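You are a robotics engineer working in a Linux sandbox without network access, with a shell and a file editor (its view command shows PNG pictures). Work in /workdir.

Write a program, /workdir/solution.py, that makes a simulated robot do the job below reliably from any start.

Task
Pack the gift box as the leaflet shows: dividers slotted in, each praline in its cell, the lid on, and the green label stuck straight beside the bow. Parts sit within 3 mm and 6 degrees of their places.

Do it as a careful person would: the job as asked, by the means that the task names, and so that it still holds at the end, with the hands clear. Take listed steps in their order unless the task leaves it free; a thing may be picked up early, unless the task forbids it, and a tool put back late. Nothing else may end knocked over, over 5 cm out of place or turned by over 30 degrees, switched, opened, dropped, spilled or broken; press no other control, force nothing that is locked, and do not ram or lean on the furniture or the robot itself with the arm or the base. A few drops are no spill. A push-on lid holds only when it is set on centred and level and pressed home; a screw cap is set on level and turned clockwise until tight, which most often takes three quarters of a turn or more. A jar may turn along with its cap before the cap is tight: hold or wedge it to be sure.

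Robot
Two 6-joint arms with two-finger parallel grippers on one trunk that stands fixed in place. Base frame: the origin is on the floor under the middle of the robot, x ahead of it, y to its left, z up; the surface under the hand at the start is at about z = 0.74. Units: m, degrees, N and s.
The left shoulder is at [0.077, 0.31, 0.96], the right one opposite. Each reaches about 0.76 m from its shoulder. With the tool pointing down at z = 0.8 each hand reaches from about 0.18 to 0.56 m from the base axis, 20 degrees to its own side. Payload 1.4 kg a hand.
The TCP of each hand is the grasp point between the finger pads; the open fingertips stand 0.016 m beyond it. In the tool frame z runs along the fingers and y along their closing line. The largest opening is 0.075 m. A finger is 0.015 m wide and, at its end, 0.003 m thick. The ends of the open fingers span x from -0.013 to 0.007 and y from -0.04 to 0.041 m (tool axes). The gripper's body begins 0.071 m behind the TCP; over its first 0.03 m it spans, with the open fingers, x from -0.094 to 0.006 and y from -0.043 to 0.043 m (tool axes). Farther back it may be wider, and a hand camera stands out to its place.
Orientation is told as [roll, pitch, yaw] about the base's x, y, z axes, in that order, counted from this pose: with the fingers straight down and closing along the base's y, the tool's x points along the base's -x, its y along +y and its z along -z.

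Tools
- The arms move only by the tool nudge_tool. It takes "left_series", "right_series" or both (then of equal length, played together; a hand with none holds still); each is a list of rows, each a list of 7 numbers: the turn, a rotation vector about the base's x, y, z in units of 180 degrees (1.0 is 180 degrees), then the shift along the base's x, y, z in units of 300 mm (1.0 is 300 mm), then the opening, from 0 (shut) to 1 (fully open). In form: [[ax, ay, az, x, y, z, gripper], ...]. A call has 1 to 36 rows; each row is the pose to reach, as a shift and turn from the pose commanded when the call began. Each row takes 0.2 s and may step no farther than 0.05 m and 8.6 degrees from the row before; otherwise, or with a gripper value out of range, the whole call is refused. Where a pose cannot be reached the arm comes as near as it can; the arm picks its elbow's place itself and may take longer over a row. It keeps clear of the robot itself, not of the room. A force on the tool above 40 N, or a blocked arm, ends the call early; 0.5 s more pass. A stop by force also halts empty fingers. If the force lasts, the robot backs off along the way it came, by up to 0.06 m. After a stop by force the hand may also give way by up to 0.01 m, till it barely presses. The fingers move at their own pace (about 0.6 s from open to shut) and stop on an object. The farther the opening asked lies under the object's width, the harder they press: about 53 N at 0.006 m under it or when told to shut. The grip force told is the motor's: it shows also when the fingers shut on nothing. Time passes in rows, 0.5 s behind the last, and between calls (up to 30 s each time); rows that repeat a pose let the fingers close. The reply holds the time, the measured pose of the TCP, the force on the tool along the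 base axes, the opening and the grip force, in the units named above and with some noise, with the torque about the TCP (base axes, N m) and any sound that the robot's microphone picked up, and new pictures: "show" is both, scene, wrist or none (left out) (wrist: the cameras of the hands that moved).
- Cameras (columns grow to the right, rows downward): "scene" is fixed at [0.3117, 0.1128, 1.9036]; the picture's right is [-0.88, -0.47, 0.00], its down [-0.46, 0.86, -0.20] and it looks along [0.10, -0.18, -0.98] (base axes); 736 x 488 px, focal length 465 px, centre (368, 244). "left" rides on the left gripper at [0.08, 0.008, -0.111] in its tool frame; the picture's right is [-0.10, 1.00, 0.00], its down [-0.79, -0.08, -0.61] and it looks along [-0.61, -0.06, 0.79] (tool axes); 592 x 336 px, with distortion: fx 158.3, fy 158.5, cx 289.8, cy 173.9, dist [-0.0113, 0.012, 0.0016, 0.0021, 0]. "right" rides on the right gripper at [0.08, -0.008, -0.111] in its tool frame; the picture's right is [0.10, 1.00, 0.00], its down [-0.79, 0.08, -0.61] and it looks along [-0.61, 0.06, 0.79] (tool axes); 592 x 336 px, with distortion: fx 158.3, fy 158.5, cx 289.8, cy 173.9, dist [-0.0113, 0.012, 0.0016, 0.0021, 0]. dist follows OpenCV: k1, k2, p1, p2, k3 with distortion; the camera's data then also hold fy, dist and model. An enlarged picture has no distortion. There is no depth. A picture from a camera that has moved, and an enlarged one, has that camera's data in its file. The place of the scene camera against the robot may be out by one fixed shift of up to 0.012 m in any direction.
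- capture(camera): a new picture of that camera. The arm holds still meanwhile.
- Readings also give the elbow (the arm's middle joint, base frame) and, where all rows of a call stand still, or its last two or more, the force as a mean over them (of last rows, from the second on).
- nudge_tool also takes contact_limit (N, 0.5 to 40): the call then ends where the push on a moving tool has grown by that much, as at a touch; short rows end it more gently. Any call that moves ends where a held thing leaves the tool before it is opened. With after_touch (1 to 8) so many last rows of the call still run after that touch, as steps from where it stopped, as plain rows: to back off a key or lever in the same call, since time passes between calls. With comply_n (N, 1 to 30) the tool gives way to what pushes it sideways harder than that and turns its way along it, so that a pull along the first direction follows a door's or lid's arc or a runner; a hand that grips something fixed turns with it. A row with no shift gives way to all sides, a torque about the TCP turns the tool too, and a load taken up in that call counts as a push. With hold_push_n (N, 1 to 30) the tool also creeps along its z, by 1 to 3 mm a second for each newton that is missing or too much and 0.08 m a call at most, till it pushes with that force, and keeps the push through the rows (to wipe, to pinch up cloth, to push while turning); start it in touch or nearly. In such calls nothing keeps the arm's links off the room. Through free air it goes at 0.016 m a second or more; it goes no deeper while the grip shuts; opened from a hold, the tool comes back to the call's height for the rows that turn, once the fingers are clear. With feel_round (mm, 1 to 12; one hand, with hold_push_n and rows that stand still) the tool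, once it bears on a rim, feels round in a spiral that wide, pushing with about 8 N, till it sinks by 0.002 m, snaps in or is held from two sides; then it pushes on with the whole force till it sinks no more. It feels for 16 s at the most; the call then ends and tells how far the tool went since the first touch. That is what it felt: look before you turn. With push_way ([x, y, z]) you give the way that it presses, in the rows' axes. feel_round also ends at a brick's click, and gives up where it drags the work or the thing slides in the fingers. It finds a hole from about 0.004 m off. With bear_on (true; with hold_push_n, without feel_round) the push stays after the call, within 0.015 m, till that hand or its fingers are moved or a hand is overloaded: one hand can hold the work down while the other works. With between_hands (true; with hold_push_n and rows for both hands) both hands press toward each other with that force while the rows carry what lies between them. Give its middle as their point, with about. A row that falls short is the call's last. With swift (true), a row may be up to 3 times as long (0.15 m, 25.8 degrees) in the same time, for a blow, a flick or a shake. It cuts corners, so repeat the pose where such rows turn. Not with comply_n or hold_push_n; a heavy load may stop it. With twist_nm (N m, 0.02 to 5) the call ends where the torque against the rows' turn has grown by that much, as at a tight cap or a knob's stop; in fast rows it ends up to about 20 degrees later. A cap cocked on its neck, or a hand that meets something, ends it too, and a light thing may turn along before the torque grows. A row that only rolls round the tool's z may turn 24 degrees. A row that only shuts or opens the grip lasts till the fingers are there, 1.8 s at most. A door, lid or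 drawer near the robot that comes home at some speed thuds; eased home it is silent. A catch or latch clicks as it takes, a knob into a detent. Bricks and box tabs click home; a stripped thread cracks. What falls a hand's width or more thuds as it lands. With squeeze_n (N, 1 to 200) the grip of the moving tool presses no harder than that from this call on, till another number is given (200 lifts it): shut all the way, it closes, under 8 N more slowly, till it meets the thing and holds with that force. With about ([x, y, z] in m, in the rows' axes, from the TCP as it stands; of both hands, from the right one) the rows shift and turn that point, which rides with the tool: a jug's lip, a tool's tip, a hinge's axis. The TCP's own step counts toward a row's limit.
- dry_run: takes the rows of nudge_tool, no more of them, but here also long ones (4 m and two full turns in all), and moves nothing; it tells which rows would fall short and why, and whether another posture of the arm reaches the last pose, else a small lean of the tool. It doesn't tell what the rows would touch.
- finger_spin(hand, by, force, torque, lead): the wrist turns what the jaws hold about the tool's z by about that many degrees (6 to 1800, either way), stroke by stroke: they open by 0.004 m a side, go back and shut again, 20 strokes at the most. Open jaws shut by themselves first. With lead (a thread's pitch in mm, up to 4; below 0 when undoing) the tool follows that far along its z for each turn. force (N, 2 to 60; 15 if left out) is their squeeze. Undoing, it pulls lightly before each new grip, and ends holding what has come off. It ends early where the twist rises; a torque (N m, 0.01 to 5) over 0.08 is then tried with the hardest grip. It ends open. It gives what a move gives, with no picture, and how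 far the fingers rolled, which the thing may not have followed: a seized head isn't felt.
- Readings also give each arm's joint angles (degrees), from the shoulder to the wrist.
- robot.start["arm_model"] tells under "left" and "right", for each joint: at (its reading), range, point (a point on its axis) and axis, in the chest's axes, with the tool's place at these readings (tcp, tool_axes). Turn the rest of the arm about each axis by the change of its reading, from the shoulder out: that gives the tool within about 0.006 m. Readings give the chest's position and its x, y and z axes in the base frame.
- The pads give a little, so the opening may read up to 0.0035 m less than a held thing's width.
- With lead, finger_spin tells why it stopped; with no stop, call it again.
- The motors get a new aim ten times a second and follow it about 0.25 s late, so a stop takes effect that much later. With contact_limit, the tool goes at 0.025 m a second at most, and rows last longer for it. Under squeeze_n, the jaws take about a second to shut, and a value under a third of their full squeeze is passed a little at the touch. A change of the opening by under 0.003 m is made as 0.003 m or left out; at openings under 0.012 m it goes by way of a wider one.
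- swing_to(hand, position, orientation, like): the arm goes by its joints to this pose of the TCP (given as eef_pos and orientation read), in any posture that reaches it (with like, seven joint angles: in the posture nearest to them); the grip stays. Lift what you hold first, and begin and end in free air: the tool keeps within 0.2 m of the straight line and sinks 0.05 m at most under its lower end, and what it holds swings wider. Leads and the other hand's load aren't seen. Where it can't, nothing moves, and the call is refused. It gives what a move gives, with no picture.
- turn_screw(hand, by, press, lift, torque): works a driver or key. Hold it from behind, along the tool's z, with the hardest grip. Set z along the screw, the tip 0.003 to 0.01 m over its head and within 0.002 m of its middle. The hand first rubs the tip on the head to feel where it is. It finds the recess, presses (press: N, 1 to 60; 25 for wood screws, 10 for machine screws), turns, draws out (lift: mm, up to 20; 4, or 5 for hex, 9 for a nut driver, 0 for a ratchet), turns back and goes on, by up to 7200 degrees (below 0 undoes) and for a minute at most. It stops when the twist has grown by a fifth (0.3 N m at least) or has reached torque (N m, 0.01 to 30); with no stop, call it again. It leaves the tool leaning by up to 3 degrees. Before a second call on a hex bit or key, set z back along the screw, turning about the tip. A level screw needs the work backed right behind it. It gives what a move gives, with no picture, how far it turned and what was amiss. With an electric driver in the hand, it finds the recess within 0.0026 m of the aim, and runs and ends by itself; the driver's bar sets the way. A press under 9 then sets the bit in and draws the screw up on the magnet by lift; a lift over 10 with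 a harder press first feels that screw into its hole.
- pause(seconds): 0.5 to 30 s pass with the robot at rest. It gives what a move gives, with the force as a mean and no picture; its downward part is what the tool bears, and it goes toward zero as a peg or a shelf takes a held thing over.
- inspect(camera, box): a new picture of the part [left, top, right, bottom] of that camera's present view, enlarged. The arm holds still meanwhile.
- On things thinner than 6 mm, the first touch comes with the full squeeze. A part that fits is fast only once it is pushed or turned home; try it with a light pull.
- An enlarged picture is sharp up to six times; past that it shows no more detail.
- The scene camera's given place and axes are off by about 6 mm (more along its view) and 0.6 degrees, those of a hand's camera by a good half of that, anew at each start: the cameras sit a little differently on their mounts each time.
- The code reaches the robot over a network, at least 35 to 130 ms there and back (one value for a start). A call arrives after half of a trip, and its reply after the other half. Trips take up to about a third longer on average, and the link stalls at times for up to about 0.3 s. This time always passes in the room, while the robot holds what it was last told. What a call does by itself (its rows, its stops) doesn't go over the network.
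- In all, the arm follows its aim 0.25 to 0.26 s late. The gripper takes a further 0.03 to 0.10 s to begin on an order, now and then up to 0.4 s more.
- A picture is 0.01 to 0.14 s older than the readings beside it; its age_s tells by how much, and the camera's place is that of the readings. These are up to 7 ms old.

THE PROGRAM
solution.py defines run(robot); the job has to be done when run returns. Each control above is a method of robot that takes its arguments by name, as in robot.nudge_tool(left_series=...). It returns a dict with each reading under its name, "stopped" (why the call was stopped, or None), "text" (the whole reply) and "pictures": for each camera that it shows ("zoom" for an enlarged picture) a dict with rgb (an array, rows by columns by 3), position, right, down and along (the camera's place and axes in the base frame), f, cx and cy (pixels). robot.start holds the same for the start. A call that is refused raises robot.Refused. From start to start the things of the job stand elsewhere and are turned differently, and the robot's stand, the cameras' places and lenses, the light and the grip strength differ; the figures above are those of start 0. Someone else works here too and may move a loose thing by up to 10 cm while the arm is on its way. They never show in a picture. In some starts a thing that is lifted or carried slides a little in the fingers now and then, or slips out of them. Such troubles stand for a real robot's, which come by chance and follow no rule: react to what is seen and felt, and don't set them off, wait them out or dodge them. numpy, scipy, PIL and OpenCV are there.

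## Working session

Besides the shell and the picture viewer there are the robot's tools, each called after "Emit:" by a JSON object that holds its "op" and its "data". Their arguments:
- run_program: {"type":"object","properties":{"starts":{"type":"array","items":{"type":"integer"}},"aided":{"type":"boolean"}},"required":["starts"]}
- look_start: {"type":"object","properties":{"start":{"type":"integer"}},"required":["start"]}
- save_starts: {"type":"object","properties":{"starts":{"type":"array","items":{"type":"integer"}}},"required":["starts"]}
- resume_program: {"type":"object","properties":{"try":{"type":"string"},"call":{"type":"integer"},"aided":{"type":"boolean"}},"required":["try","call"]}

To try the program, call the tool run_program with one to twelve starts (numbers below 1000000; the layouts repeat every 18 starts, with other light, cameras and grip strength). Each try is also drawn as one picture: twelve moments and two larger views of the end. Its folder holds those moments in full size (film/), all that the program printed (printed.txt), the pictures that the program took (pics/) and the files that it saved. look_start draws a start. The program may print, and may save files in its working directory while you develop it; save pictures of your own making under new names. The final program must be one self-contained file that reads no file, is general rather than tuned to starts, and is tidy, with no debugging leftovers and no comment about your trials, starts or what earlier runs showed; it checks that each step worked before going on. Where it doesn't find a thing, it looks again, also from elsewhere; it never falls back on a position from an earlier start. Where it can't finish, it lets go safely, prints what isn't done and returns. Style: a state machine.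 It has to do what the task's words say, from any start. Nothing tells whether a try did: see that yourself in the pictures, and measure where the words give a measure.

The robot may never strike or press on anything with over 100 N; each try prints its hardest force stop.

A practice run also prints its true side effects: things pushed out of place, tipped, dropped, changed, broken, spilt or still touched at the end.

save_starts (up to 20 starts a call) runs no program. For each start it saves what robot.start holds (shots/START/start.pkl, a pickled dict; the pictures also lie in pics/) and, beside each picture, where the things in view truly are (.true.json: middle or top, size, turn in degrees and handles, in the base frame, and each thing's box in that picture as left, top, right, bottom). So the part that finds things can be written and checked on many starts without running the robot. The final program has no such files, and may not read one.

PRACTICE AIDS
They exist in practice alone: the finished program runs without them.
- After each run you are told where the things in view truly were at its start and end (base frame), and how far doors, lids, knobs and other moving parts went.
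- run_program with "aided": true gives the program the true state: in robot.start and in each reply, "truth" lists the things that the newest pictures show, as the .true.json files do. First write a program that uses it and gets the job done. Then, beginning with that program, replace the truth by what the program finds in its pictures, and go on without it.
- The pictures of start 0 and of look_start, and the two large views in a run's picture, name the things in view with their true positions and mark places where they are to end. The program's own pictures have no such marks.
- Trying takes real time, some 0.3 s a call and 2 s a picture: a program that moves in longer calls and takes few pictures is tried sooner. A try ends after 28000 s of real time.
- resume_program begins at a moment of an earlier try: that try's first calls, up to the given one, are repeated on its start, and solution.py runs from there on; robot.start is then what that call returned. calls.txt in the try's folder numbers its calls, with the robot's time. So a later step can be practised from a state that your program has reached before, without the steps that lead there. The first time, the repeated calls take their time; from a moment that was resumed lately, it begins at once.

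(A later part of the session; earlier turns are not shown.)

```bash
cd /workdir && sed -n 279,291p src/h_job.py; echo ......; sed -n 521,778p src/h_job.py
```

```text
        def standing():
            return (inv(self.known[BOX] @ load.goal) @ load.pose)[:3, 3]
        if divider is LONG_DIVIDER:
            self.hover(arm, BOX, lambda: tool(40, -25, rise))
        self.hover(arm, BOX, lambda: tool(-4, -12, rise))
        arm.settle(tool(-4, -5, rise), 0.0008)
        arm.line(tool(-4, dip, rise), tool(2.5, dip, rise), tool(2.5, 6, 2), step=0.002, free=False)
        self.measure(arm, BOX)
        push = way * standing()[0] * 1e3 - 0.3
        # Pressing down bends the arm outward, so the divider enters the guides' funnels from the inner side.
        arm.settle(tool(push, 7, side=-1.5), 0.0006, 0.001, 4)
        LOG("entered", V(inv(self.known[BOX] @ load.goal) @ load.pose), way, outward)  #DEV
......
        if norm(off[:2, 3]) > min(0.0021 + 0.0002 * self.tries[cell], 0.0028) or abs(turn) > 4:
            return partial(self.centre_praline, off)
        self.packed.append(self.unchecked.pop(0))
        return self.choose

    def pinch_in_cell(self, off):
        """Takes the praline that is being checked by its top. Returns the tool's pose in its frame."""
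        arm, cell = self.right, self.unchecked[0]
        turn = wrap(yaw_of(off), cell.kind.flats) if cell.kind.flats else 0
        # The end walls are higher than the dividers and leave the fingers less room.
        end = np.trunc(cell.pose[0, 3] / (2 * PITCH))
        frame = cell.pose @ pose((np.clip(0.6 * off[0, 3], -0.0008, 0.0008) - 0.0007 * end, off[1, 3], 0), UP * turn)
        grip = cheapest([(abs(tilt - 15) / 20, round_grip(direction, tilt, CELL_GRIP + 0.0015))
                         for direction, tilt in product((-90, 90), (10, 15, 20, 25))],
                        lambda grip: arm.model.strain(self.known[BOX] @ frame @ grip), "reach into a cell")
        self.approach(arm, BOX, frame @ grip, CELL_OPENING - 0.002 * abs(end))
        pinch(arm, cell.kind.width, "praline", PRALINE_SQUEEZE)
        reached = inv(self.known[BOX] @ frame) @ arm.pose
        LOG("in cell", V(reached @ inv(grip)))  #DEV
        return at((grip[0, 3], *reached[1:3, 3]), grip)

    def centre_praline(self, off):
        """Moves a praline that sits badly to the middle of its cell."""
        cell = self.unchecked[0]
        self.tries[cell] += 1
        if self.tries[cell] > 4:
            self.tries[cell] = 3
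            raise Setback("the %s praline does not stay in the middle of its cell" % cell.kind.name)
        grip = self.pinch_in_cell(off)
        self.right.settle(self.known[BOX] @ shift(*-self.drift / 2, 0.0005) @ cell.pose @ grip, 0.0005, 0.0012)
        self.let_go(self.right, self.right.opening + 0.004)
        return self.check_praline

    def lift_praline(self, off):
        """Takes a praline out of a cell in which it does not belong as it is."""
        arm, grip = self.right, self.pinch_in_cell(off)
        kind = self.unchecked.pop(0).kind
        turn = yaw_of(off) - wrap(yaw_of(off), kind.flats) if kind.flats else 0
        self.load = Load(arm, Praline(kind, arm.pose @ inv(grip)), inv(grip) @ rot_z(turn))
        arm.line(raised(arm.pose, 0.03), step=0.005, free=False)
        return self.choose

    # ------------------------------------------------------------------------ lid

    def take_lid(self):
        """Takes the lid by the ends of its bow, in a way that also suits the box."""
        arm, lid, solids = self.right, self.find(LID), self.solids(LID)
        grips = [(tilt / 40, round_grip(direction, tilt, LID_HEIGHT + 0.002), rot_z(flip) @ LID_SEAT)
                 for direction, tilt, flip in product((-90, 90), range(9, 56, 3), (0, 180))]
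        grip, seat = cheapest(grips, lambda grip, seat: self.cost(arm, lid @ grip, FULL_OPENING, solids)
                              + arm.model.strain(self.known[BOX] @ seat @ grip), "take the lid")
        LOG("lid grip", V(grip))  #DEV
        self.approach(arm, LID, grip, FULL_OPENING)
        pinch(arm, BOW, "bow", 25)
        self.load = Load(arm, LID, inv(arm.pose) @ self.known[LID], seat)
        arm.line(raised(arm.pose, 0.02), step=0.004, free=False)
        return self.set_lid

    def set_lid(self):
        """Hooks a far corner of the lid over the box, draws the box into line with it and lowers the rest."""
        arm, load = self.right, self.load
        ways = -np.sign(apply(inv(load.held), arm.mount[:3, 3])[1]) * np.ones(2)
        corner = np.r_[ways * (np.array(LID.size[:2]) / 2 - LID_WALL), 0]

        def tool(draw, depth, rises=(0, 0)):
            """Millimetres: how far the corner is drawn in and lies under the rim, and the other corners over it."""
            place = np.r_[ways * (np.array(BOX.size[:2]) / 2 - draw / 1e3), BOX_HEIGHT - LID_SEAT[2, 3] - depth / 1e3]
            slopes = np.degrees(np.array(rises) / 2e3 / corner[:2])
            return load.tool(self.known[BOX] @ load.goal @ pose(place, (-slopes[1], slopes[0], 0)) @ pose(-corner))
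        self.hover(arm, BOX, lambda: tool(-5, -70, (12, 12)))
        fit = track(arm.look(apply(load.pose, LID.corners), 0.015), lid_edges, load.pose, (0.002, 0.006, 0.006, 6, 1, 1))
        LOG("lid in hand %.2f" % fit.share, V(inv(load.pose) @ fit.pose))  #DEV
        if fit.share < LID.share:
            raise Setback("the lid is not seen clearly in the fingers")
        load.held = inv(arm.pose) @ fit.pose
        arm.line(tool(-5, -6, (12, 12)), step=0.01)
        arm.settle(tool(-5, -4, (12, 12)), 0.001, tries=3)
        arm.line(tool(-5, 8, (12, 12)), tool(2, 8, (12, 12)), step=0.002, free=False)
        arm.line(tool(3, 7, (0, 12)), tool(4, 6), step=0.001, free=False)
        arm.line(tool(3.5, 13), tool(3.5, 21), step=0.002, free=False)
        seated = load.pose
        height = (inv(self.known[BOX] @ load.goal) @ seated)[2, 3]
        LOG("lid rel", V(inv(self.known[BOX] @ load.goal) @ seated), arm.readings["right_ft_force"])  #DEV
        if height > 0.0035:
            raise Setback("the lid stands %.0f mm high" % (height * 1e3))
        arm.line(load.tool(seated), free=False)
        self.known[LID], self.known[PACKAGE] = seated, seated @ inv(load.goal)
        self.let_go(arm, FULL_OPENING, 0.06)
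        return self.check_lid

    def check_lid(self):
        """The ribbon must lie where a lid that is right down on the box has it."""
        view = self.right.look(apply(self.known[PACKAGE], PACKAGE.corners))
        self.measure(self.right, PACKAGE, view)
        seat = self.known[PACKAGE] @ LID_SEAT
        fit = track(view, ribbon_edges, seat, (0.003, 0.002, 0.004, 2, 0.5, 0.5))
        LOG("ribbon %.2f" % fit.share, V(inv(seat) @ fit.pose))  #DEV
        if fit.share < 0.4 or gap(seat, fit.pose)[0] > 0.004:
            self.known[BOX] = self.known.pop(PACKAGE)
            raise Setback("the lid does not sit right")
        del self.known[BOX], self.known[LID]
        self.closed = True
        return self.choose

    # ------------------------------------------------------------------------ label

    def take_label(self):
        """Pinches the end that sticks out of the dispenser and peels the label off upward."""
        arm = self.left
        self.travel(arm, self.viewpoint(arm, self.find(LABEL)[:3, 3], 0.07, 20))
        self.measure(arm, LABEL)
        label = self.known[LABEL] = level(self.known[LABEL])
        grip = cheapest([(abs(pitch - 12) / 20, label_grip(pitch)) for pitch in range(8, 29, 4)],
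                        lambda grip: arm.model.strain(label @ grip) + arm.model.strain(label @ grip @ shift(z=-0.035)),
                        "reach the label")
        arm.grip = LABEL_OPENING / FULL_OPENING
        self.travel(arm, label @ grip @ shift(z=-0.035), 0.84)
        fit = track(arm.look(apply(label, LABEL.corners), 0.025), label_edges, label, [0.004] * 3 + [0.7] * 3, (20, 10, 4, 2))
        LOG("label %.2f" % fit.share, V(inv(label) @ fit.pose), V(grip))  #DEV
        if fit.share < 0.3:
            raise Setback("the label is not where it was")
        target = at(fit.pose[:3, 3], label) @ grip
        arm.line(target, step=0.005)
        arm.settle(target, 0.001, 0.001, 4)
        arm.close()
        self.load = Load(arm, LABEL, inv(label_grip(0)))
        arm.line(raised(arm.pose, 0.03), raised(arm.pose, 0.05), step=0.003, free=False)
        return self.aim_label

    def label_tool(self, height, back=0.0):
        """The left tool with the label sloping down to its far edge, which is this high over its place."""
        far = self.known[PACKAGE] @ self.label_place @ LABEL_FRONT
        return self.load.tool(far @ shift(-back, 0, height) @ rot_y(LABEL_SLOPE) @ inv(LABEL_FRONT))

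    def watch_label(self):
        point = apply(self.known[PACKAGE] @ self.label_place, (0.015, 0, 0))
        self.travel(self.right, self.viewpoint(self.right, point, 0.1, 15, 10), 0.87, alone=False)

    def measure_package(self):
        """Measures the closed box, and by the ribbon how the lid lies within its play. Returns the picture."""
        view = self.right.look(apply(self.known[PACKAGE], PACKAGE.corners))
        self.measure(self.right, PACKAGE, view)
        fit = track(view, ribbon_edges, self.known[PACKAGE] @ LID_SEAT, (0.001, 0.0007, 0.0002, 0.1, 0.1, 0.1), (6, 3, 2))
        LOG("ribbon %.2f" % fit.share, V(inv(self.known[PACKAGE] @ LID_SEAT) @ fit.pose))  #DEV
        if fit.share < 0.4:
            raise Setback("the lid does not sit right")
        self.known[PACKAGE] = fit.pose @ inv(LID_SEAT)
        return view

    def aim_label(self):
        """Steered by the right camera, brings the label's far edge just above its place."""
        arm, eye, load = self.left, self.right, self.load

        def strain(place):
            self.label_place = place
            return arm.model.strain(self.label_tool(0))
        self.label_place = cheapest([(0, rot_z(flip) @ LABEL_PLACE) for flip in (0, 180)], strain, "bring the label to the lid")
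        self.travel(arm, self.label_tool(0.03), 0.84)
        self.watch_label()
        for height in (0.01, 0.003, 0.003, 0.003, 0.003, 0.003):
            self.measure_package()
            fit = track(eye.look(apply(load.pose, LABEL.corners), 0.02), label_edges, load.pose,
                        [0.01] * 3 + [3] * 3, (60, 30, 12, 6, 3, 2))
            LOG("label in hand %.2f" % fit.share, V(inv(load.pose) @ fit.pose))  #DEV
            if fit.share < LABEL.share:
                raise Setback("the label is not seen clearly in the fingers")
            load.held = inv(arm.pose) @ fit.pose
            off = inv(self.known[PACKAGE] @ self.label_place @ LABEL_FRONT) @ load.pose @ LABEL_FRONT
            LOG("off", V(off))  #DEV
            if norm(off[:2, 3]) < 0.0012 and off[2, 3] < 0.005:
                return self.lay_label
            arm.settle(self.label_tool(height), 0.0005, 0.001)
        raise Setback("the label does not come over its place")

    def lay_label(self):
        """Lowers the label step by step. Its far edge slides ahead as it bends, and is steered onto its place."""
        arm, eye, load = self.left, self.right, self.load
        for height, back in ((-0.002, 0.001), (-0.005, 0.0012), (-0.007, 0.0008), *[(-0.007, 0)] * 4):
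            arm.settle(self.label_tool(height, back), 0.0004, 0.001)
            view = self.measure_package()
            far = self.known[PACKAGE] @ self.label_place @ LABEL_FRONT
            fit = track(view, label_front_edges, far @ rot_y(12), (0.003, 0.003, 0.0002, 0.5, 10, 2), (12, 6, 3, 2))
            off, supposed = (inv(far) @ fit.pose)[:2, 3], (inv(far) @ load.pose @ LABEL_FRONT)[:2, 3]
            LOG("far edge %.2f" % fit.share, V(inv(far) @ fit.pose), supposed * 1e3)  #DEV
            if fit.share < 0.5:
                raise Setback("the label's edge is not seen clearly")
            if height <= -0.007 and norm(off) < 0.0007:
                break
            load.held = inv(arm.pose) @ far @ shift(*(off - supposed)) @ inv(far) @ load.pose
        down, *away = [self.label_tool(*way) for way in ((-0.014, 0.0015), (-0.011, 0.0015), (-0.011, 0.028), (0.02, 0.07))]
        # The label's glue holds on to the lower finger, so the other hand keeps the label down.
        self.dab(0.023)
        arm.line(down, step=0.002, free=False)
        arm.grip, self.load, self.label_laid = 0.012 / FULL_OPENING, None, True
        arm.line(*away[:2], step=0.002, free=False)
        arm.line(away[2], step=0.008)
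        return self.press_label

    def dab(self, *spots):
        """Presses the right fingertips on the label at these places along it, and stays on the last one."""
        arm, place = self.right, self.known[PACKAGE] @ self.label_place
        grip = cheapest([(0, plate_grip(0, 0, 25, turn)) for turn in (0, 180)],
                        lambda grip: arm.model.strain(place @ grip), "press the label") @ shift(-0.006, 0, -0.001)
        arm.grip = DAB_OPENING / FULL_OPENING
        for spot in spots:
            tool = place @ shift(spot) @ grip
            arm.line(raised(arm.pose, 0.008), raised(tool, 0.006), step=0.008)
            arm.settle(raised(tool, 0.004), 0.001, 0.002, 2)
            depth = 0.006
            for _ in range(3):
                arm.line(raised(tool, -depth), step=0.003, free=False)
                reached = tool[2, 3] - arm.pose[2, 3]
                if depth - reached > 0.004:
                    break
                depth = reached + 0.006
            LOG("dab", V(inv(place) @ arm.pose @ inv(grip)), arm.readings["right_ft_force"])  #DEV

    def press_label(self):
        arm = self.right
        self.dab(0.008, -0.008, -0.023)
        arm.line(raised(arm.pose, 0.015), raised(arm.pose, 0.04), step=0.008)
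        arm.grip = 1.0
        self.park(self.left)
        return self.check_label

    def check_label(self):
        self.watch_label()
        view = self.measure_package()
        place = self.known[PACKAGE] @ self.label_place
        fit = track(view, label_edges, place, (0.005, 0.005, 0.002, 0.5, 0.5, 5), (30, 12, 6, 3, 2))
        LOG("final %.2f" % fit.share, V(inv(place) @ fit.pose))  #DEV
        FINAL(self)  #DEV
        distance, angle = gap(place, fit.pose)
        if fit.share < LABEL.share:
            raise Setback("the label is not seen on the lid")
        if distance > 0.003 or angle > 6:
            print("The label is stuck %.1f mm and %.0f degrees off its place." % (distance * 1e3, angle))
        self.labelled = True
        return self.choose


def run(robot):
    robot = WATCH(robot)  #DEV
    job = Packer(robot)
    state, setbacks = job.start, Counter()
    job, state = RESUME(robot, job, state)  #DEV
    while state:
        CHECKPOINT(robot, job, state)  #DEV
        try:
            state = state()
        except (Setback, robot.Refused) as trouble:
            LOG("SETBACK", trouble)  #DEV
            stage = len(job.undone())
            setbacks[stage] += 1
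            if setbacks[stage] == ATTEMPTS:
                print("Giving up:", trouble)
            state = job.recover if setbacks[stage] < ATTEMPTS else job.finish if setbacks[stage] < ATTEMPTS + 2 else None
    print("Not done: " + ", ".join(job.undone()) if job.undone() else "The gift box is packed.")
```

```bash
cd /workdir && cat src/g_cell.py src/f_room.py
```

```text
# ---------------------------------------------------------------------------- the workplace

WORK_AREA = (0.2, 0.84, -0.72, 0.55)
PRALINE_AREA = (0.2, 0.84, -0.3, 0.55)
TRAVEL_HEIGHTS = (0.79, 0.8, 0.81, 0.82, 0.84, 0.87, 0.91)
# Where on the table the cameras are aimed, in this order, to search for each thing.
LOOKOUTS = {BOX: ((0.44, -0.12), (0.33, -0.25), (0.45, 0.05), (0.55, -0.2)),
            RACK: ((0.52, -0.42), (0.44, -0.52), (0.6, -0.32)),
            LID: ((0.6, -0.08), (0.5, -0.2), (0.6, 0.08), (0.38, 0.05)),
            PACKAGE: ((0.36, -0.14), (0.44, -0.04), (0.4, -0.26)),
            LABEL: ((0.52, 0.38), (0.44, 0.44), (0.58, 0.28)),
            Praline: ((0.52, 0.26), (0.36, 0.32), (0.36, 0.08), (0.5, 0.08), (0.66, 0.2), (0.6, 0.0),
                      (0.46, 0.0), (0.3, -0.03), (0.46, -0.2), (0.28, -0.25), (0.26, 0.18), (0.6, 0.4))}


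def level(frame):
    return pose(frame[:3, 3], UP * yaw_of(frame))


def raised(frame, by):
    return shift(z=by) @ frame


def grounded(frame):
    """A measured frame, lifted onto the table if the arm's sag makes it seem to lie lower."""
    return raised(frame, max(TABLE - frame[2, 3], 0))


def resting_pose(arm):
    return arm.facing((0.3, 0.4 * arm.model.side, 0.95), 10)


@dataclass
class Load:
    """What a hand holds: the thing, its frame in the tool's frame and where it is meant to go."""
    arm: Arm
    thing: object
    held: np.ndarray
    goal: object = None

    def __post_init__(self):
        self.width = self.arm.opening

    @property
    def present(self):
        return self.arm.grip == 0 and self.arm.opening > 0.6 * self.width - 0.0003

    @property
    def pose(self):
        return self.arm.pose @ self.held

    def tool(self, frame):
        return frame @ inv(self.held)


class Workplace:
    """The two arms, what they know of the things on the table, and how they look and get about."""

    def __init__(self, robot):
        readings = dict(robot.start)
        self.left, self.right = Arm(robot, readings, "left"), Arm(robot, readings, "right")
        self.known = {}
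        self.loose, self.packed, self.slotted, self.blind = [], [], [], []
        self.parked, self.load, self.missing = set(), None, None

    def solids(self, *without):
        """Everything that the hands must keep clear of, but for the things named."""
        def whole(shape, frame):
            if shape is BOX:
                return box_walls(frame)
            if shape is LABEL:
                return [Solid(at((*apply(frame, (0.038, 0, 0))[:2], TABLE), frame), (0.14, 0.12, DISPENSER_HEIGHT))]
            extra = [Solid(frame, (BOW, 0.02, shape.size[2] + 0.02))] if shape in (LID, PACKAGE) else []
            return [Solid(frame, shape.size)] + extra
        solids = [TABLE_TOP, ROBOT_BASE]
        for shape, frame in self.known.items():
            solids += whole(shape, frame) if shape not in without else []
        for divider in DIVIDERS:
            holder, frame = (BOX, divider.place) if divider in self.slotted else (RACK, divider.slot)
            if holder in self.known and holder not in without and divider not in without:
                solids.append(Solid(self.known[holder] @ frame, divider.size))
        frames = [praline.pose for praline in self.loose if praline not in without]
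        frames += [self.known[BOX] @ cell.pose for cell in self.packed if BOX in self.known and cell not in without]
        return solids + [Solid(frame, Praline.size, 0.0145) for frame in frames]

    def cost(self, arm, tool, opening, solids, wanted=0.012):
        strain = arm.model.strain(tool)
        return strain if np.isinf(strain) else strain + crowding(clearance(tool, hand_spheres(opening), solids), wanted)

    def travel(self, arm, target, lowest=0.81, alone=True):
        """Goes up, across by the joints and down again, as low as the hand and its load stay clear."""
        if alone:
            self.park(self.right if arm is self.left else self.left)
        self.parked.discard(arm.name)
        spheres, solids, start = hand_spheres(round(arm.opening, 3)), self.solids(), arm.pose
        if self.load and self.load.arm is arm:
            spheres, solids = np.vstack([spheres, footprint(self.load.thing, self.load.held)]), self.solids(self.load.thing)
        for height in [height for height in TRAVEL_HEIGHTS if height >= lowest]:
            above, over = (raised(end, max(height - end[2, 3], 0)) for end in (start, target))
            up, down = arm.model.line(start, above, 0.02), arm.model.line(over, target, 0.02)
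            count = int(max(np.abs(down[0] - up[-1]).max() / 5, gap(above, over)[0] / 0.04)) + 1
            across = np.linspace(up[-1], arm.model.line(over, over, 1)[0], count + 1)
            if min(clearance(arm.model.forward(q), spheres, solids) for q in across) > 0.012:
                break
        arm.follow([*up, *across[1:], *down])

    def park(self, arm):
        if arm.name not in self.parked:
            self.travel(arm, resting_pose(arm), 0.84, alone=False)
            self.parked.add(arm.name)

    def viewpoint(self, arm, point, distance, tilt=0, turn=0):
        """A pose from which the camera sees a point this far ahead of the fingers."""
        solids = self.solids()
        options = [(extra / 30, arm.facing(point, tilt + extra, turn) @ shift(z=-distance)) for extra in range(0, 64, 4)]
        return cheapest(options, lambda tool: self.cost(arm, tool, FULL_OPENING, solids, 0.04), "look from there")

    def overview(self, arm, point, distance=0.24):
        """Goes to take a wide picture of the table around a point."""
        self.travel(arm, self.viewpoint(arm, (*point[:2], TABLE), distance))
        return arm.look(apply(arm.pose, [(x, y, 0.24) for x in (0.1, -0.14) for y in (-0.27, 0.27)]), 0)

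    def arm_for(self, point):
        return self.left if point[1] > 0.04 and self.left.calibrated else self.right

    def recognise(self, view, shape, area, yaw=0):
        """The fit of a thing that stands somewhere in this area, if the picture shows it."""
        score, guess = search(view, shape.pattern, area, np.arange(-90, 90, 4) + yaw)
        guess = raised(guess, DISPENSER_HEIGHT if shape is LABEL else 0)
        fit = track(view, shape.edges, guess, [0.015] * 3 + [4] * 3, (24, 12, 6, 3, 2))
        LOG("recognise", shape.name, "%.2f %.2f" % (score, fit.share), V(fit.pose))  #DEV
        return fit if fit.share > shape.share and score > (0.35 if fit.share > 0.85 else 0.55) else None

    def find(self, shape):
        """Searches the table for a thing, beginning where it was last seen."""
        last = self.known.get(shape)
        for point in ([] if last is None else [last[:2, 3]]) + list(LOOKOUTS[shape]):
            view = self.overview(self.arm_for(point), point)
            fit = self.recognise(view, shape, WORK_AREA, 0 if last is None else yaw_of(last))
            if fit:
                self.known[shape], self.missing = level(fit.pose), None
                return self.known[shape]
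        raise Setback("the %s is not to be seen" % shape.name)

    def measure(self, arm, shape, view=None):
        """Measures a known thing from where the arm is. Returns how far it is from where it was."""
        last = self.known[shape]
        view = view or arm.look(apply(last, shape.corners))
        fit = track(view, shape.edges, last, [0.005] * 3 + [1.5] * 3, (16, 8, 4, 2, 2))
        LOG("measure", shape.name, "%.2f" % fit.share, V(fit.pose))  #DEV
        if fit.share < 0.55 or gap(fit.pose, last)[0] > 0.005:
            afresh = self.recognise(view, shape, around(last[:3, 3], 0.12), yaw_of(last))
            fit = afresh if afresh and afresh.share > fit.share + 0.1 else fit
        if fit.share < shape.share:
            self.missing = shape
            raise Setback("the %s is not where it was" % shape.name)
        self.known[shape], self.missing = fit.pose, None
        return norm(apply(fit.pose, shape.corners) - apply(last, shape.corners), axis=1).max()

    def hover(self, arm, shape, target):
        """Goes to target(), a pose that depends on where a thing is, until a look shows the thing there."""
        for _ in range(5):
            self.travel(arm, target())
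            if self.measure(arm, shape) < 0.008:
                return
        raise Setback("the %s keeps moving" % shape.name)

    def approach(self, arm, shape, grip, opening):
        """Brings the open fingers to a grip on a known thing, after a last look from just above."""
        arm.grip = opening / FULL_OPENING
        self.hover(arm, shape, lambda: raised(self.known[shape] @ grip, 0.03))
        target = self.known[shape] @ grip
        arm.line(raised(target, 0.016), step=0.008)
        arm.settle(raised(target, 0.016), 0.003, 0.004, 3)
        arm.line(raised(target, 0.001), step=0.004)
        arm.settle(target, 0.001, 0.0012, 4)

    def let_go(self, arm, opening, rise=0.04):
        if self.load and not self.load.present:
            raise Setback("the hand has lost what it held")
        self.load, width = None, arm.opening
        arm.open_to(max(opening, width + LEAST_OPENING))
        LOG("opened", width, arm.opening)  #DEV
        if arm.opening < width + LEAST_OPENING / 2:
            arm.open_to(width + 2 * LEAST_OPENING)
        arm.line(raised(arm.pose, 0.015), raised(arm.pose, rise), step=0.008)

    def note_pralines(self, view, area=PRALINE_AREA):
        """Brings the list of loose pralines up to date for the part of the table in this picture."""
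        def shown(point):
            pixels = view.project(cuboid(0.04, 0.04, 0.025) + point)
            return (area[0] < point[0] - 0.01 < area[1] - 0.02 and area[2] < point[1] - 0.01 < area[3] - 0.02
                    and view.holds(pixels, 4).all() and view.sample(view.clear, pixels[None]).all())
        solids = [Solid(frame, (*shape.size[:2], 1)) for shape, frame in self.known.items() if shape in (BOX, RACK)]
        fresh = []
        for _, point, kind in sorted(((*spot, kind) for kind in KINDS for spot in kind.spots(view, area)),
                                     key=lambda spot: -spot[0]):
            if (all(solid.distance(point[None])[0] > 0.006 for solid in solids)
                    and all(norm(point - other.pose[:3, 3]) > 0.02 for other in fresh)):
                same = [old for old in self.loose if old.kind is kind and norm(point - old.pose[:3, 3]) < 0.018]
                fresh.append(same[0] if same and same[0] not in fresh else Praline(kind, pose(point)))
        self.loose = fresh + [old for old in self.loose if not shown(old.pose[:3, 3])
                              and all(gap(old.pose, new.pose)[0] > 0.022 for new in fresh)]

    def measure_praline(self, arm, praline):
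        """Measures a loose praline from close by. Returns how far it is from where it was."""
        last, kind = praline.pose, praline.kind
        view = arm.look(apply(last, cuboid(*praline.size)), 0.03)
        near = [point for _, point in kind.spots(view, around(last[:3, 3], 0.04))]
        point = min(near, key=lambda point: norm(point - last[:3, 3]), default=last[:3, 3])
        heights = last[2, 3] + np.array([0, 0.005, -0.005, 0.012, -0.012])
        fit = kind.locate(view, point, heights, (0.015, 0.015, 0.008, 1, 1), yaw_of(last))
        LOG("praline", kind.name, len(near), "%.2f" % fit.share, V(fit.pose))  #DEV
        if fit.share < 0.5:
            self.loose.remove(praline)
            self.blind.append(arm.pose)
            self.note_pralines(self.overview(arm, last[:2, 3], 0.2))
            raise Setback("the %s praline is not where it was" % kind.name)
        praline.pose = level(fit.pose)
        return gap(praline.pose, last)[0]

    def calibrate(self, arm):
        """Learns the arm's camera and joints from its own fingers and from five looks at the box."""
        side = arm.model.side
        arm.open_to(FULL_OPENING)
        self.travel(arm, at((0.36, 0.1 * side, 1.0), rot_y(-15) @ FINGERS_DOWN))
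        balance_colours(arm)
        for point in ((0.25, 0.22), (0.27, 0.36), (0.26, 0.08), (0.3, 0.48)):
            self.travel(arm, at((point[0], point[1] * side, 0.88), FINGERS_DOWN))
            if calibrate_mount(arm):
                break
        else:
            raise Setback("the fingertips are not seen clearly")
        first = BOX not in self.known
        box = self.find(BOX) if first else self.known[BOX]
        box, sightings = at((*box[:2, 3], TABLE), level(box)), []
        for tilt, turn in ((10, 0), (30, -50), (5, 55), (35, 35), (5, -35)):
            self.travel(arm, self.viewpoint(arm, box[:3, 3], 0.21, tilt, turn) @ shift(x=0.03))
            view = arm.look(apply(box, BOX.corners), 0.03)
            fit = self.recognise(view, BOX, around(box[:3, 3], 0.12), yaw_of(box))
            if fit:
                sightings.append((arm.model.inverse(view.tool) - arm.offsets, inv(view.tool) @ fit.pose, fit.covariance))
        if len(sightings) >= 4:
            box, error = calibrate_joints(arm, sightings, box, (0.03, 0.03, 5) if first else (0.003, 0.003, 0.5))
            LOG("calibrated", arm.name, arm.offsets, V(box), "%.1f" % (error * 1e3))  #DEV
            self.known[BOX], arm.calibrated = box, error < 0.004
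        if not arm.calibrated:
            raise Setback("the looks at the box do not agree")


# ---------------------------------------------------------------------------- keeping clear


@dataclass
class Solid:
    """An upright block with rounded vertical edges that stands on its frame's origin."""
    frame: np.ndarray
    size: tuple
    radius: float = 0.0

    def distance(self, points):
        local = (points - self.frame[:3, 3]) @ self.frame[:3, :3]
        flat = np.abs(local[:, :2]) - np.array(self.size[:2]) / 2 + self.radius
        beside = norm(np.maximum(flat, 0), axis=1) + np.minimum(flat.max(1), 0) - self.radius
        above = local[:, 2] - self.size[2]
        return np.hypot(np.maximum(beside, 0), np.maximum(above, 0)) + np.minimum(np.maximum(beside, above), 0)


TABLE_TOP = Solid(shift(z=TABLE), (9, 9, 0))
ROBOT_BASE = Solid(shift(z=TABLE), (0.33, 0.85, 0.113))


@lru_cache(maxsize=None)
def hand_spheres(opening):
    """The hand as rows of (x, y, z, radius) in the tool's frame."""
    depths, backs, thicknesses = FINGER_SECTIONS[::-1].T
    rows = []
    for z in (FINGERTIP, 0.011, 0.006, 0.0, -0.008, -0.018, -0.03, -0.048, -0.068):
        back, thickness = np.interp(z, depths, backs), np.interp(z, depths, thicknesses)
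        for x in np.linspace(0.006, back, 3 + int(-back / 0.012)):
            rows += [(x, side * (opening / 2 + y), z, 0) for side in (-1, 1) for y in (0, thickness)]
    rows += [(x, y, -0.086, 0.016) for x in (-0.08, -0.044, -0.008) for y in (-0.03, 0, 0.03)]
    rows += [(-0.044, 0, z, 0.04) for z in (-0.13, -0.17, -0.21)]
    rows += [(x, 0, -0.121, 0.008) for x in (0.02, 0.04, 0.06)] + [(0.088, 0, -0.121, 0.019)]
    return np.array(rows)


def clearance(tool, spheres, solids):
    points = apply(tool, spheres[:, :3])
    return min((solid.distance(points) - spheres[:, 3]).min() for solid in solids)


def crowding(room, wanted):
    """What it costs to have less room than wanted; touching is out of the question."""
    return np.inf if room < 0.0005 else 4 * max(1 - room / wanted, 0) ** 2


def best_of(options, cost, slack=0.0):
    """The lowest total cost, to within the slack, and its choice.

    An option is (base cost, *choice), and cost(*choice) adds to it.
    """
    lowest, best = np.inf, None
    for base, *choice in sorted(options, key=lambda option: option[0]):
        if base + slack >= lowest:
            break
        total = base + cost(*choice)
        if total < lowest:
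            lowest, best = total, choice
    return lowest, best


def cheapest(options, cost, what, slack=0.0):
    best = best_of(options, cost, slack)[1]
    if best is None:
        raise Setback("there is no way to " + what)
    return best[0] if len(best) == 1 else best


def box_walls(box):
    walls = [(shift(y=side * (BOX_WIDTH - WALL) / 2), (BOX_LENGTH, WALL, BOX_HEIGHT)) for side in (-1, 1)]
    walls += [(shift(x=side * (BOX_LENGTH - WALL) / 2), (WALL, BOX_WIDTH, BOX_HEIGHT)) for side in (-1, 1)]
    return [Solid(box @ frame, size) for frame, size in walls]


def footprint(thing, frame=np.eye(4), step=0.02):
    """Points all over the underside of a thing, as spheres without a radius."""
    xs, ys = (np.linspace(-side / 2, side / 2, 2 + int(side / step)) for side in thing.size[:2])
    return np.pad(apply(frame, [(x, y, 0.002) for x in xs for y in ys]), ((0, 0), (0, 1)))


def plate_grip(along, depth, tilt, turn):
    """The tool on an upright plate that runs along x, with the fingers' lowest corner at this height."""
    lean = rot_z(turn) @ rot_y(-tilt) @ FINGERS_DOWN @ shift(z=-FINGERTIP)
    return shift(along, 0, depth + 0.006 * abs(np.sin(np.radians(tilt)))) @ lean


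def label_grip(pitch):
    """The tool on the label's free end, with the fingers sloping down to it at this angle."""
    return shift(0.012 - LABEL_LENGTH / 2) @ rot_y(pitch - 90) @ rot_z(90) @ FINGERS_DOWN @ shift(z=-FINGERTIP)


def round_grip(direction, tilt, height):
    """The tool round an upright axis, with the fingers' lowest corner at this height."""
    lean = rot_z(direction) @ rot_y(-tilt) @ FINGERS_DOWN @ shift(z=0.004 - FINGERTIP)
    return shift(z=height - apply(lean, (0.006, 0, FINGERTIP))[2]) @ lean


def hook_grip(direction, tilt, roll, beyond):
    """The shut fingers, lying flat, with their tips this far beyond a praline's axis and just under its top."""
    return rot_z(direction) @ shift(beyond, 0, 0.016) @ rot_y(-tilt) @ rot_z(roll) @ FINGERS_DOWN @ shift(z=-FINGERTIP)
```

```bash
cd /workdir && cat src/d_parts.py; cat src/a_geom.py
```

```text
# ---------------------------------------------------------------------------- the parts

TABLE = 0.74
BOX_LENGTH, BOX_WIDTH, BOX_HEIGHT, WALL, FLOOR, PITCH = 0.239, 0.082, 0.030, 0.003, 0.004, 0.039
DIVIDER_HEIGHT, DIVIDER_THICKNESS, RACK_HEIGHT = 0.016, 0.002, 0.010
LABEL_LENGTH, LABEL_WIDTH, DISPENSER_HEIGHT = 0.06, 0.05, 0.076


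@dataclass(eq=False)
class Shape:
    """A kind of thing. Its frame lies in the middle of its underside."""
    name: str
    size: tuple
    edges: callable
    pattern: tuple = None
    share: float = 0.45

    @cached_property
    def corners(self):
        return cuboid(*self.size)


def cuboid(length, width, height, foot=0.0):
    return np.array([(x * length / 2, y * width / 2, foot + z * height)
                     for x in (-1, 1) for y in (-1, 1) for z in (0, 1)])


def hand_bodies(opening):
    """Corner points of the convex pieces of the two fingers, in the tool's frame."""
    levels = [[(x, opening / 2 + y, z) for x in (0.006, back) for y in (0, thickness)]
              for z, back, thickness in FINGER_SECTIONS]
    return [np.array(a + b) * [1, side, 1] for side in (-1, 1) for a, b in zip(levels, levels[1:])]


def finger_edges(_eye):
    """The outline of the fully open fingertips, in the tool's frame."""
    rows = []
    for side in (-1, 1):
        y = FULL_OPENING / 2
        for start, end, inward, step in (
                ((0.006, y + 0.0034, 0.013), (0.006, y + 0.0068, -0.006), (0, -1, 0), 0.001),
                ((0.005, y, 0.0156), (-0.004, y, 0.0156), (0, 1, 0), 0.001),
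                ((-0.0062, y, 0.0141), (-0.017, y, 0.0023), (0, 1, 0), 0.001),
                ((0.006, y + 0.0016, 0.016), (0.006, y + 0.0024, 0.016), (0, 0, -1), 0.0004)):
            rows.append(edge(*np.array([start, end, inward]) * [1, side, 1], step, 0))
    return [(np.vstack(rows), "hand", "not hand")]


def pinching_edges(eye):
    """The outline of the nearer fingertip on a thin plate, as seen from the side."""
    y = np.sign(eye[1]) * 0.003
    corners = np.array([(0.006, y, -0.02), (0.006, y, FINGERTIP), (-0.005, y, FINGERTIP), (-0.029, y, -0.009)])
    return [(np.vstack([edge(a, b, corners.mean(0) - a, 0.0007, 0.0015) for a, b in zip(corners, corners[1:])]),
             "hand", "not hand")]


def box_edges(eye):
    """The box's outline, the inner edge of its rim and the borders of its golden floor."""
    outer, rims, floor, rim = [outline(BOX.corners, eye)], [], [], UP * BOX_HEIGHT
    for k in range(4):
        out, along = rot_z(90 * k)[:3, :2].T

        def side(a, b, height, inward):
            return edge(out * a - along * b + height, out * a + along * b + height, inward)
        a, b = np.roll([BOX_LENGTH / 2 - WALL, BOX_WIDTH / 2 - WALL], k)
        if eye @ out > a:
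            floor.append(side(a, b, rim, out))
            continue
        if eye @ out < a - 0.15 * eye[2]:
            rims.append(side(a, b, rim, -UP))
        rows = side(a, b, UP * FLOOR, out)
        sight = rows[:, :3] + (eye - rows[:, :3]) * (BOX_HEIGHT - FLOOR) / (eye[2] - FLOOR)
        shown = (np.abs(sight[:, :2]) < [BOX_LENGTH / 2 - WALL, BOX_WIDTH / 2 - WALL]).all(1)
        floor.append(rows[shown & (np.abs(wrap(rows[:, :3] @ along, PITCH)) > 0.008)])
    return [(np.vstack(rows), inside, outside) for rows, inside, outside in (
        (outer, "maroon", "not maroon"), (rims, "lining", "not lining"), (floor, "reddish", "gold")) if rows]


def rack_edges(eye):
    return [(outline(RACK.corners, eye), "wood", "not wood gold")]


def label_edges(eye):
    return [(outline(LABEL.corners, eye, 0.001), "label", "not label")]


def label_front_edges(_eye):
    """The label's far edge and the sides next to it, in a frame on that edge."""
    half = LABEL_WIDTH / 2
    rows = [edge((-0.012, y, 0), (0, y, 0), (0, -y, 0), 0.0005, 0.001) for y in (-half, half)]
    return [(np.vstack(rows + [edge((0, -half, 0), (0, half, 0), (-1, 0, 0), 0.001)]), "label", "not label")]


BOX = Shape("box", (BOX_LENGTH, BOX_WIDTH, BOX_HEIGHT), box_edges, (0.14, [
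    ("maroon", BOX_HEIGHT, 1.0, band(BOX_LENGTH, BOX_WIDTH, 0.005)),
    ("maroon", BOX_HEIGHT, -0.5, within(0.2, 0.02)),
    ("gold", BOX_HEIGHT / 2, 0.3, within(0.2, 0.05))]), 0.35)
RACK = Shape("rack", (0.15, 0.26, RACK_HEIGHT), rack_edges, (0.17, [
    ("wood", RACK_HEIGHT, 1.0, band(0.15, 0.26, 0.012)),
    ("wood", RACK_HEIGHT, -0.7, band(0.175, 0.285, 0.012))]))
LABEL = Shape("label", (LABEL_LENGTH, LABEL_WIDTH, 0), label_edges, (0.05, [
    ("label", DISPENSER_HEIGHT, 1.0, band(LABEL_LENGTH, LABEL_WIDTH, 0.008)),
    ("label", DISPENSER_HEIGHT, -0.5, band(LABEL_LENGTH + 0.02, LABEL_WIDTH + 0.02, 0.008)),
    ("label", DISPENSER_HEIGHT, -0.3, within(0.012, 0.02, 0.013))]))


@dataclass(eq=False)
class Divider:
    """A divider with its slot in the rack's frame and its place in the box's frame."""
    length: float
    slot: np.ndarray
    place: np.ndarray

    @property
    def size(self):
        return self.length, DIVIDER_THICKNESS, DIVIDER_HEIGHT

    def edges(self, eye):
        return [(outline(cuboid(*self.size), eye, 0.001), "gold", "not gold")]


LONG_DIVIDER = Divider(0.232, pose((0.054, 0, FLOOR), UP * 90), shift(z=FLOOR))
SHORT_DIVIDERS = [Divider(0.075, shift(-0.029, 0.05 * k, FLOOR), pose((-PITCH * k, 0, FLOOR), UP * 90))
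                  for k in (0, 1, -1, 2, -2)]
DIVIDERS = (LONG_DIVIDER, *SHORT_DIVIDERS)

LID_LENGTH, LID_WIDTH, LID_HEIGHT, LID_WALL, RIBBON, BOW = 0.244, 0.087, 0.015, 0.002, 0.016, 0.061
LID_SEAT = shift(z=0.018)


def ribbon_edges(eye):
    """The lid's ribbon, from the bow down to the foot of the nearer side."""
    near, half, top = np.sign(eye[1]) * (LID_WIDTH / 2 + 0.0008), RIBBON / 2, LID_HEIGHT + 0.0005
    rows = [edge((x, y, top), (x, near, z), (-x, 0, 0), 0.0007, 0.001)
            for x in (-half, half) for y, z in ((0.3 * near, top), (near, 0))]
    end = 0 if abs(eye[1]) > abs(near) else top
    rows.append(edge((-half, near, end), (half, near, end), (0, -near, top - end), 0.0007))
    return [(np.vstack(rows), "gold", "not gold")]


def lid_edges(eye):
    rim = outline(LID.corners, eye, 0.003)
    return [(rim[np.abs(rim[:, 0]) > RIBBON], "not gold", "not gold")] + ribbon_edges(eye)


def package_edges(eye):
    """Both borders of the box's rim as it shows through the clear lid, and the foot of a wall in plain view."""
    rows = []
    for k in range(4):
        out, along = rot_z(90 * k)[:3, :2].T
        a, b = np.roll([BOX_LENGTH / 2, BOX_WIDTH / 2], k)
        plain = eye @ out > a + 0.4 * eye[2]
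        for middle, inward in ((out * (a - WALL) + UP * BOX_HEIGHT, out),
                               (out * a, UP) if plain else (out * a + UP * BOX_HEIGHT, -out)):
            rows.append(edge(middle - along * b, middle + along * b, inward, trim=0.005))
    return [(np.vstack(rows), "veiled", "not veiled")]


def bow_pattern(height):
    return [("gold", height, 0.7, within(RIBBON, LID_WIDTH)), ("gold", height + 0.01, 0.3, within(BOW, RIBBON))]


LID = Shape("lid", (LID_LENGTH, LID_WIDTH, LID_HEIGHT), lid_edges, (
    0.08, bow_pattern(LID_HEIGHT) + [("gold", LID_HEIGHT, -2.0, band(0.12, 0.12, 0.012))]))
PACKAGE = Shape("closed box", (LID_LENGTH, LID_WIDTH, LID_SEAT[2, 3] + LID_HEIGHT), package_edges, (
    0.14, bow_pattern(BOX_HEIGHT)[:1] + [("veiled", BOX_HEIGHT, 0.7, band(BOX_LENGTH, BOX_WIDTH, 0.005))]), 0.35)
LABEL_PLACE, LABEL_FRONT = pose((0.0748, 0, PACKAGE.size[2] + 0.0013), UP * 90), shift(LABEL_LENGTH / 2)


def turned(profile, sides=28):
    """Corner points of a body with these (radius, height) pairs, given in millimetres."""
    angles = np.radians(90 + np.arange(sides) * 360 / sides)
    return np.array([(r * np.cos(a), r * np.sin(a), z) for r, z in profile for a in angles]) / 1000


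def rounded_block(width, height, radius):
    ball = [rot_z(a)[:3, :3] @ rot_y(b)[:3, 0] for a in range(0, 360, 45) for b in range(-90, 91, 45)]
    return (cuboid(width - 2 * radius, width - 2 * radius, height - 2 * radius, radius)[:, None]
            + radius * np.array(ball)).reshape(-1, 3)


DOME = turned(((13.5, 0), (13.5, 11), (12.4, 16), (9.3, 19.8), (4.5, 21.7), (1, 22)))
NUT = turned(((5.3, 17.5), (5.3, 19.6), (3, 21.6)))


@dataclass(eq=False)
class Kind:
    """A kind of praline. It has flats every `flats` degrees and looks the same every `period`."""
    name: str
    colour: str
    body: np.ndarray
    width: float = 0.027
    flats: float = 0
    period: float = 0
    roughness: float = 0.0003

    @property
    def spot_height(self):
        return 0.021 if self.colour == "cream" else 0.012

    def spots(self, view, area):
        rings = ((self.colour, 0.008, 0.75), (self.colour, 0.004, 0.25), (self.colour, 0.02, -1.3), ("label", 0.02, -1.0))
        if self.colour == "cream":
            rings = ("milk", 0.0012, 1.0), ("not cream", 0.0085, -0.4), ("brown", 0.0085, -1.0)
        return spots(view, rings, self.spot_height, area)

    def resting(self, lean):
        """The praline's own frame when it rests on the origin with its top leaning this far toward x."""
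        frame = rot_y(lean) @ shift(z=-0.01)
        return shift(z=-apply(frame, self.body)[:, 2].min()) @ frame

    def locate(self, view, point, heights, spread, yaw=0.0, lean=0):
        """The best fit along the line of sight to a praline at this point, tried at these heights."""
        ray, fits = point + UP * self.spot_height - view.camera[:3, 3], []
        period = 360 if lean % 180 else self.flats
        for height in heights:
            guess = pose(point + ray * (height - point[2]) / ray[2], UP * yaw)
            fits.append(self.fit(view, guess, (*spread, 15 if period else 0.1), np.arange(0, period or 1, 15), lean=lean))
            if fits[-1].share > 0.8:
                break
        return max(fits, key=lambda fit: fit.share)

    def fit(self, view, guess, spread, yaws=(0,), on_gold=False, lean=0):
        """Fits the patch of colour first and the exact outline then. A white praline's patch is its nut."""
        white = self.colour == "cream"
        body, nut = (apply(self.resting(lean), corners) for corners in (self.body, NUT))

        def patch(eye):
            if white:
                return [(outline(nut, eye, 0.0005), "brown", "not brown")]
            return [(outline(body, eye, 0.001), *(("not gold", "gold") if on_gold else (self.colour, "not " + self.colour)))]

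        def exact(eye):
            rim = outline(body, eye, 0.001)
            return [(rim, "any", "any")] + patch(eye) if white else [(rim, "any", "any" if on_gold else "not " + self.colour)]
        size = view.focal / norm(guess[:3, 3] - view.camera[:3, 3])
        reaches = [max(2.0, reach * size) for reach in (0.007, 0.004, 0.002, 0.001)]
        rough = max((track(view, patch, guess @ rot_z(yaw), spread, reaches, None, self.roughness) for yaw in yaws),
                    key=lambda fit: fit.share)
        fit = track(view, exact, at(guess[:3, 3], rough.pose), spread, (reaches[-1], 3, 2), rough.pose, self.roughness)
        fit.share = min(fit.share, 3 * rough.share)
        if self.period > self.flats and not lean:
            x, y = np.meshgrid(*[np.linspace(-0.008, 0.008, 33)] * 2)
            top = view.sample(view.light, view.project(apply(fit.pose, np.stack([x, y, np.full_like(x, 0.0208)], -1))))
            fit.pose = fit.pose @ rot_z(90 * (len(yaws) > 1 and top.mean(1).std() > top.mean(0).std()))
        return fit


KINDS = (Kind("dark dome", "dark", DOME * 0.989),
         Kind("white nut", "cream", turned(((12.8, 0), (13.5, 16.2), (12.3, 18)))),
         Kind("square milk", "milk", rounded_block(0.0247, 0.02, 0.002), 0.025, 90, 180),
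         Kind("pink fluted", "pink", DOME, roughness=0.0008),
         Kind("green pistachio", "green", turned(((14.6, 0), (14.6, 16.5), (11.75, 20.6)), 6), 0.025, 60, 60),
         Kind("red dome", "red", DOME * 0.984))


@dataclass(eq=False)
class Praline:
    kind: Kind
    pose: np.ndarray
    lean: float = 0
    staged: bool = False
    size = (0.029, 0.029, 0.022)


# The leaflet's back row from left to right, then its front row; places are in the box's frame.
CELLS = ([Praline(kind, shift((k - 2.5) * PITCH, PITCH / 2, FLOOR)) for k, kind in enumerate(KINDS)]
         + [Praline(kind, shift((k - 2.5) * PITCH, -PITCH / 2, FLOOR)) for k, kind in enumerate(KINDS[::-1])])
"""Packs the praline gift box: dividers, pralines, lid and label, in the leaflet's order.

The hand cameras find everything and steer every grasp and placement: edge models of the parts
are fitted to enlarged pictures. The right hand packs; the left one fetches and brings the label.
Poses are 4x4 matrices in the base frame; lengths are in metres, angles in degrees.
"""
import math
from collections import Counter
from dataclasses import dataclass
from functools import cached_property, lru_cache, partial
from itertools import product

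import cv2
import numpy as np
from numpy.linalg import inv, norm
from scipy.optimize import least_squares

# ---------------------------------------------------------------------------- geometry

UP = np.array([0.0, 0.0, 1.0])


def pose(position=(0, 0, 0), turn=(0, 0, 0)):
    """A pose from its position and its rotation vector."""
    angle = math.hypot(*turn)
    x, y, z = (float(part) / (angle or 1) for part in turn)
    c, s = math.cos(math.radians(angle)), math.sin(math.radians(angle))
    k = 1 - c
    return np.array([(c + k * x * x, k * x * y - s * z, k * x * z + s * y, position[0]),
                     (k * x * y + s * z, c + k * y * y, k * y * z - s * x, position[1]),
                     (k * x * z - s * y, k * y * z + s * x, c + k * z * z, position[2]),
                     (0, 0, 0, 1)])


def rotation_vector(frame):
    return np.degrees(cv2.Rodrigues(np.ascontiguousarray(frame[:3, :3]))[0].ravel())


def shift(x=0.0, y=0.0, z=0.0):
    return pose((x, y, z))


def rot_x(angle):
    return pose(turn=(angle, 0, 0))


def rot_y(angle):
    return pose(turn=(0, angle, 0))


def rot_z(angle):
    return pose(turn=(0, 0, angle))


def at(position, frame):
    """The frame's orientation at another position."""
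    moved = frame.copy()
    moved[:3, 3] = position
    return moved


def apply(frame, points):
    return np.asarray(points, float) @ frame[:3, :3].T + frame[:3, 3]


def heading(vector):
    return math.degrees(math.atan2(vector[1], vector[0]))


def yaw_of(frame):
    return heading(frame[:3, 0])


def wrap(angle, period=360.0):
    return (angle + period / 2) % period - period / 2


def unit(vector):
    return vector / (norm(vector, axis=-1, keepdims=True) + 1e-12)


def gap(a, b):
    """Distance and angle between two poses."""
    return norm(a[:3, 3] - b[:3, 3]), norm(rotation_vector(b @ inv(a)))


def blend(a, b, share):
    turned = pose(turn=share * rotation_vector(b @ inv(a))) @ a
    return at(a[:3, 3] + share * (b[:3, 3] - a[:3, 3]), turned)


def ramp(value, low, high):
    return np.clip((value - low) / (high - low), 0, 1)


class Setback(Exception):
    """A step did not work out; the state machine looks again and retries it."""
```

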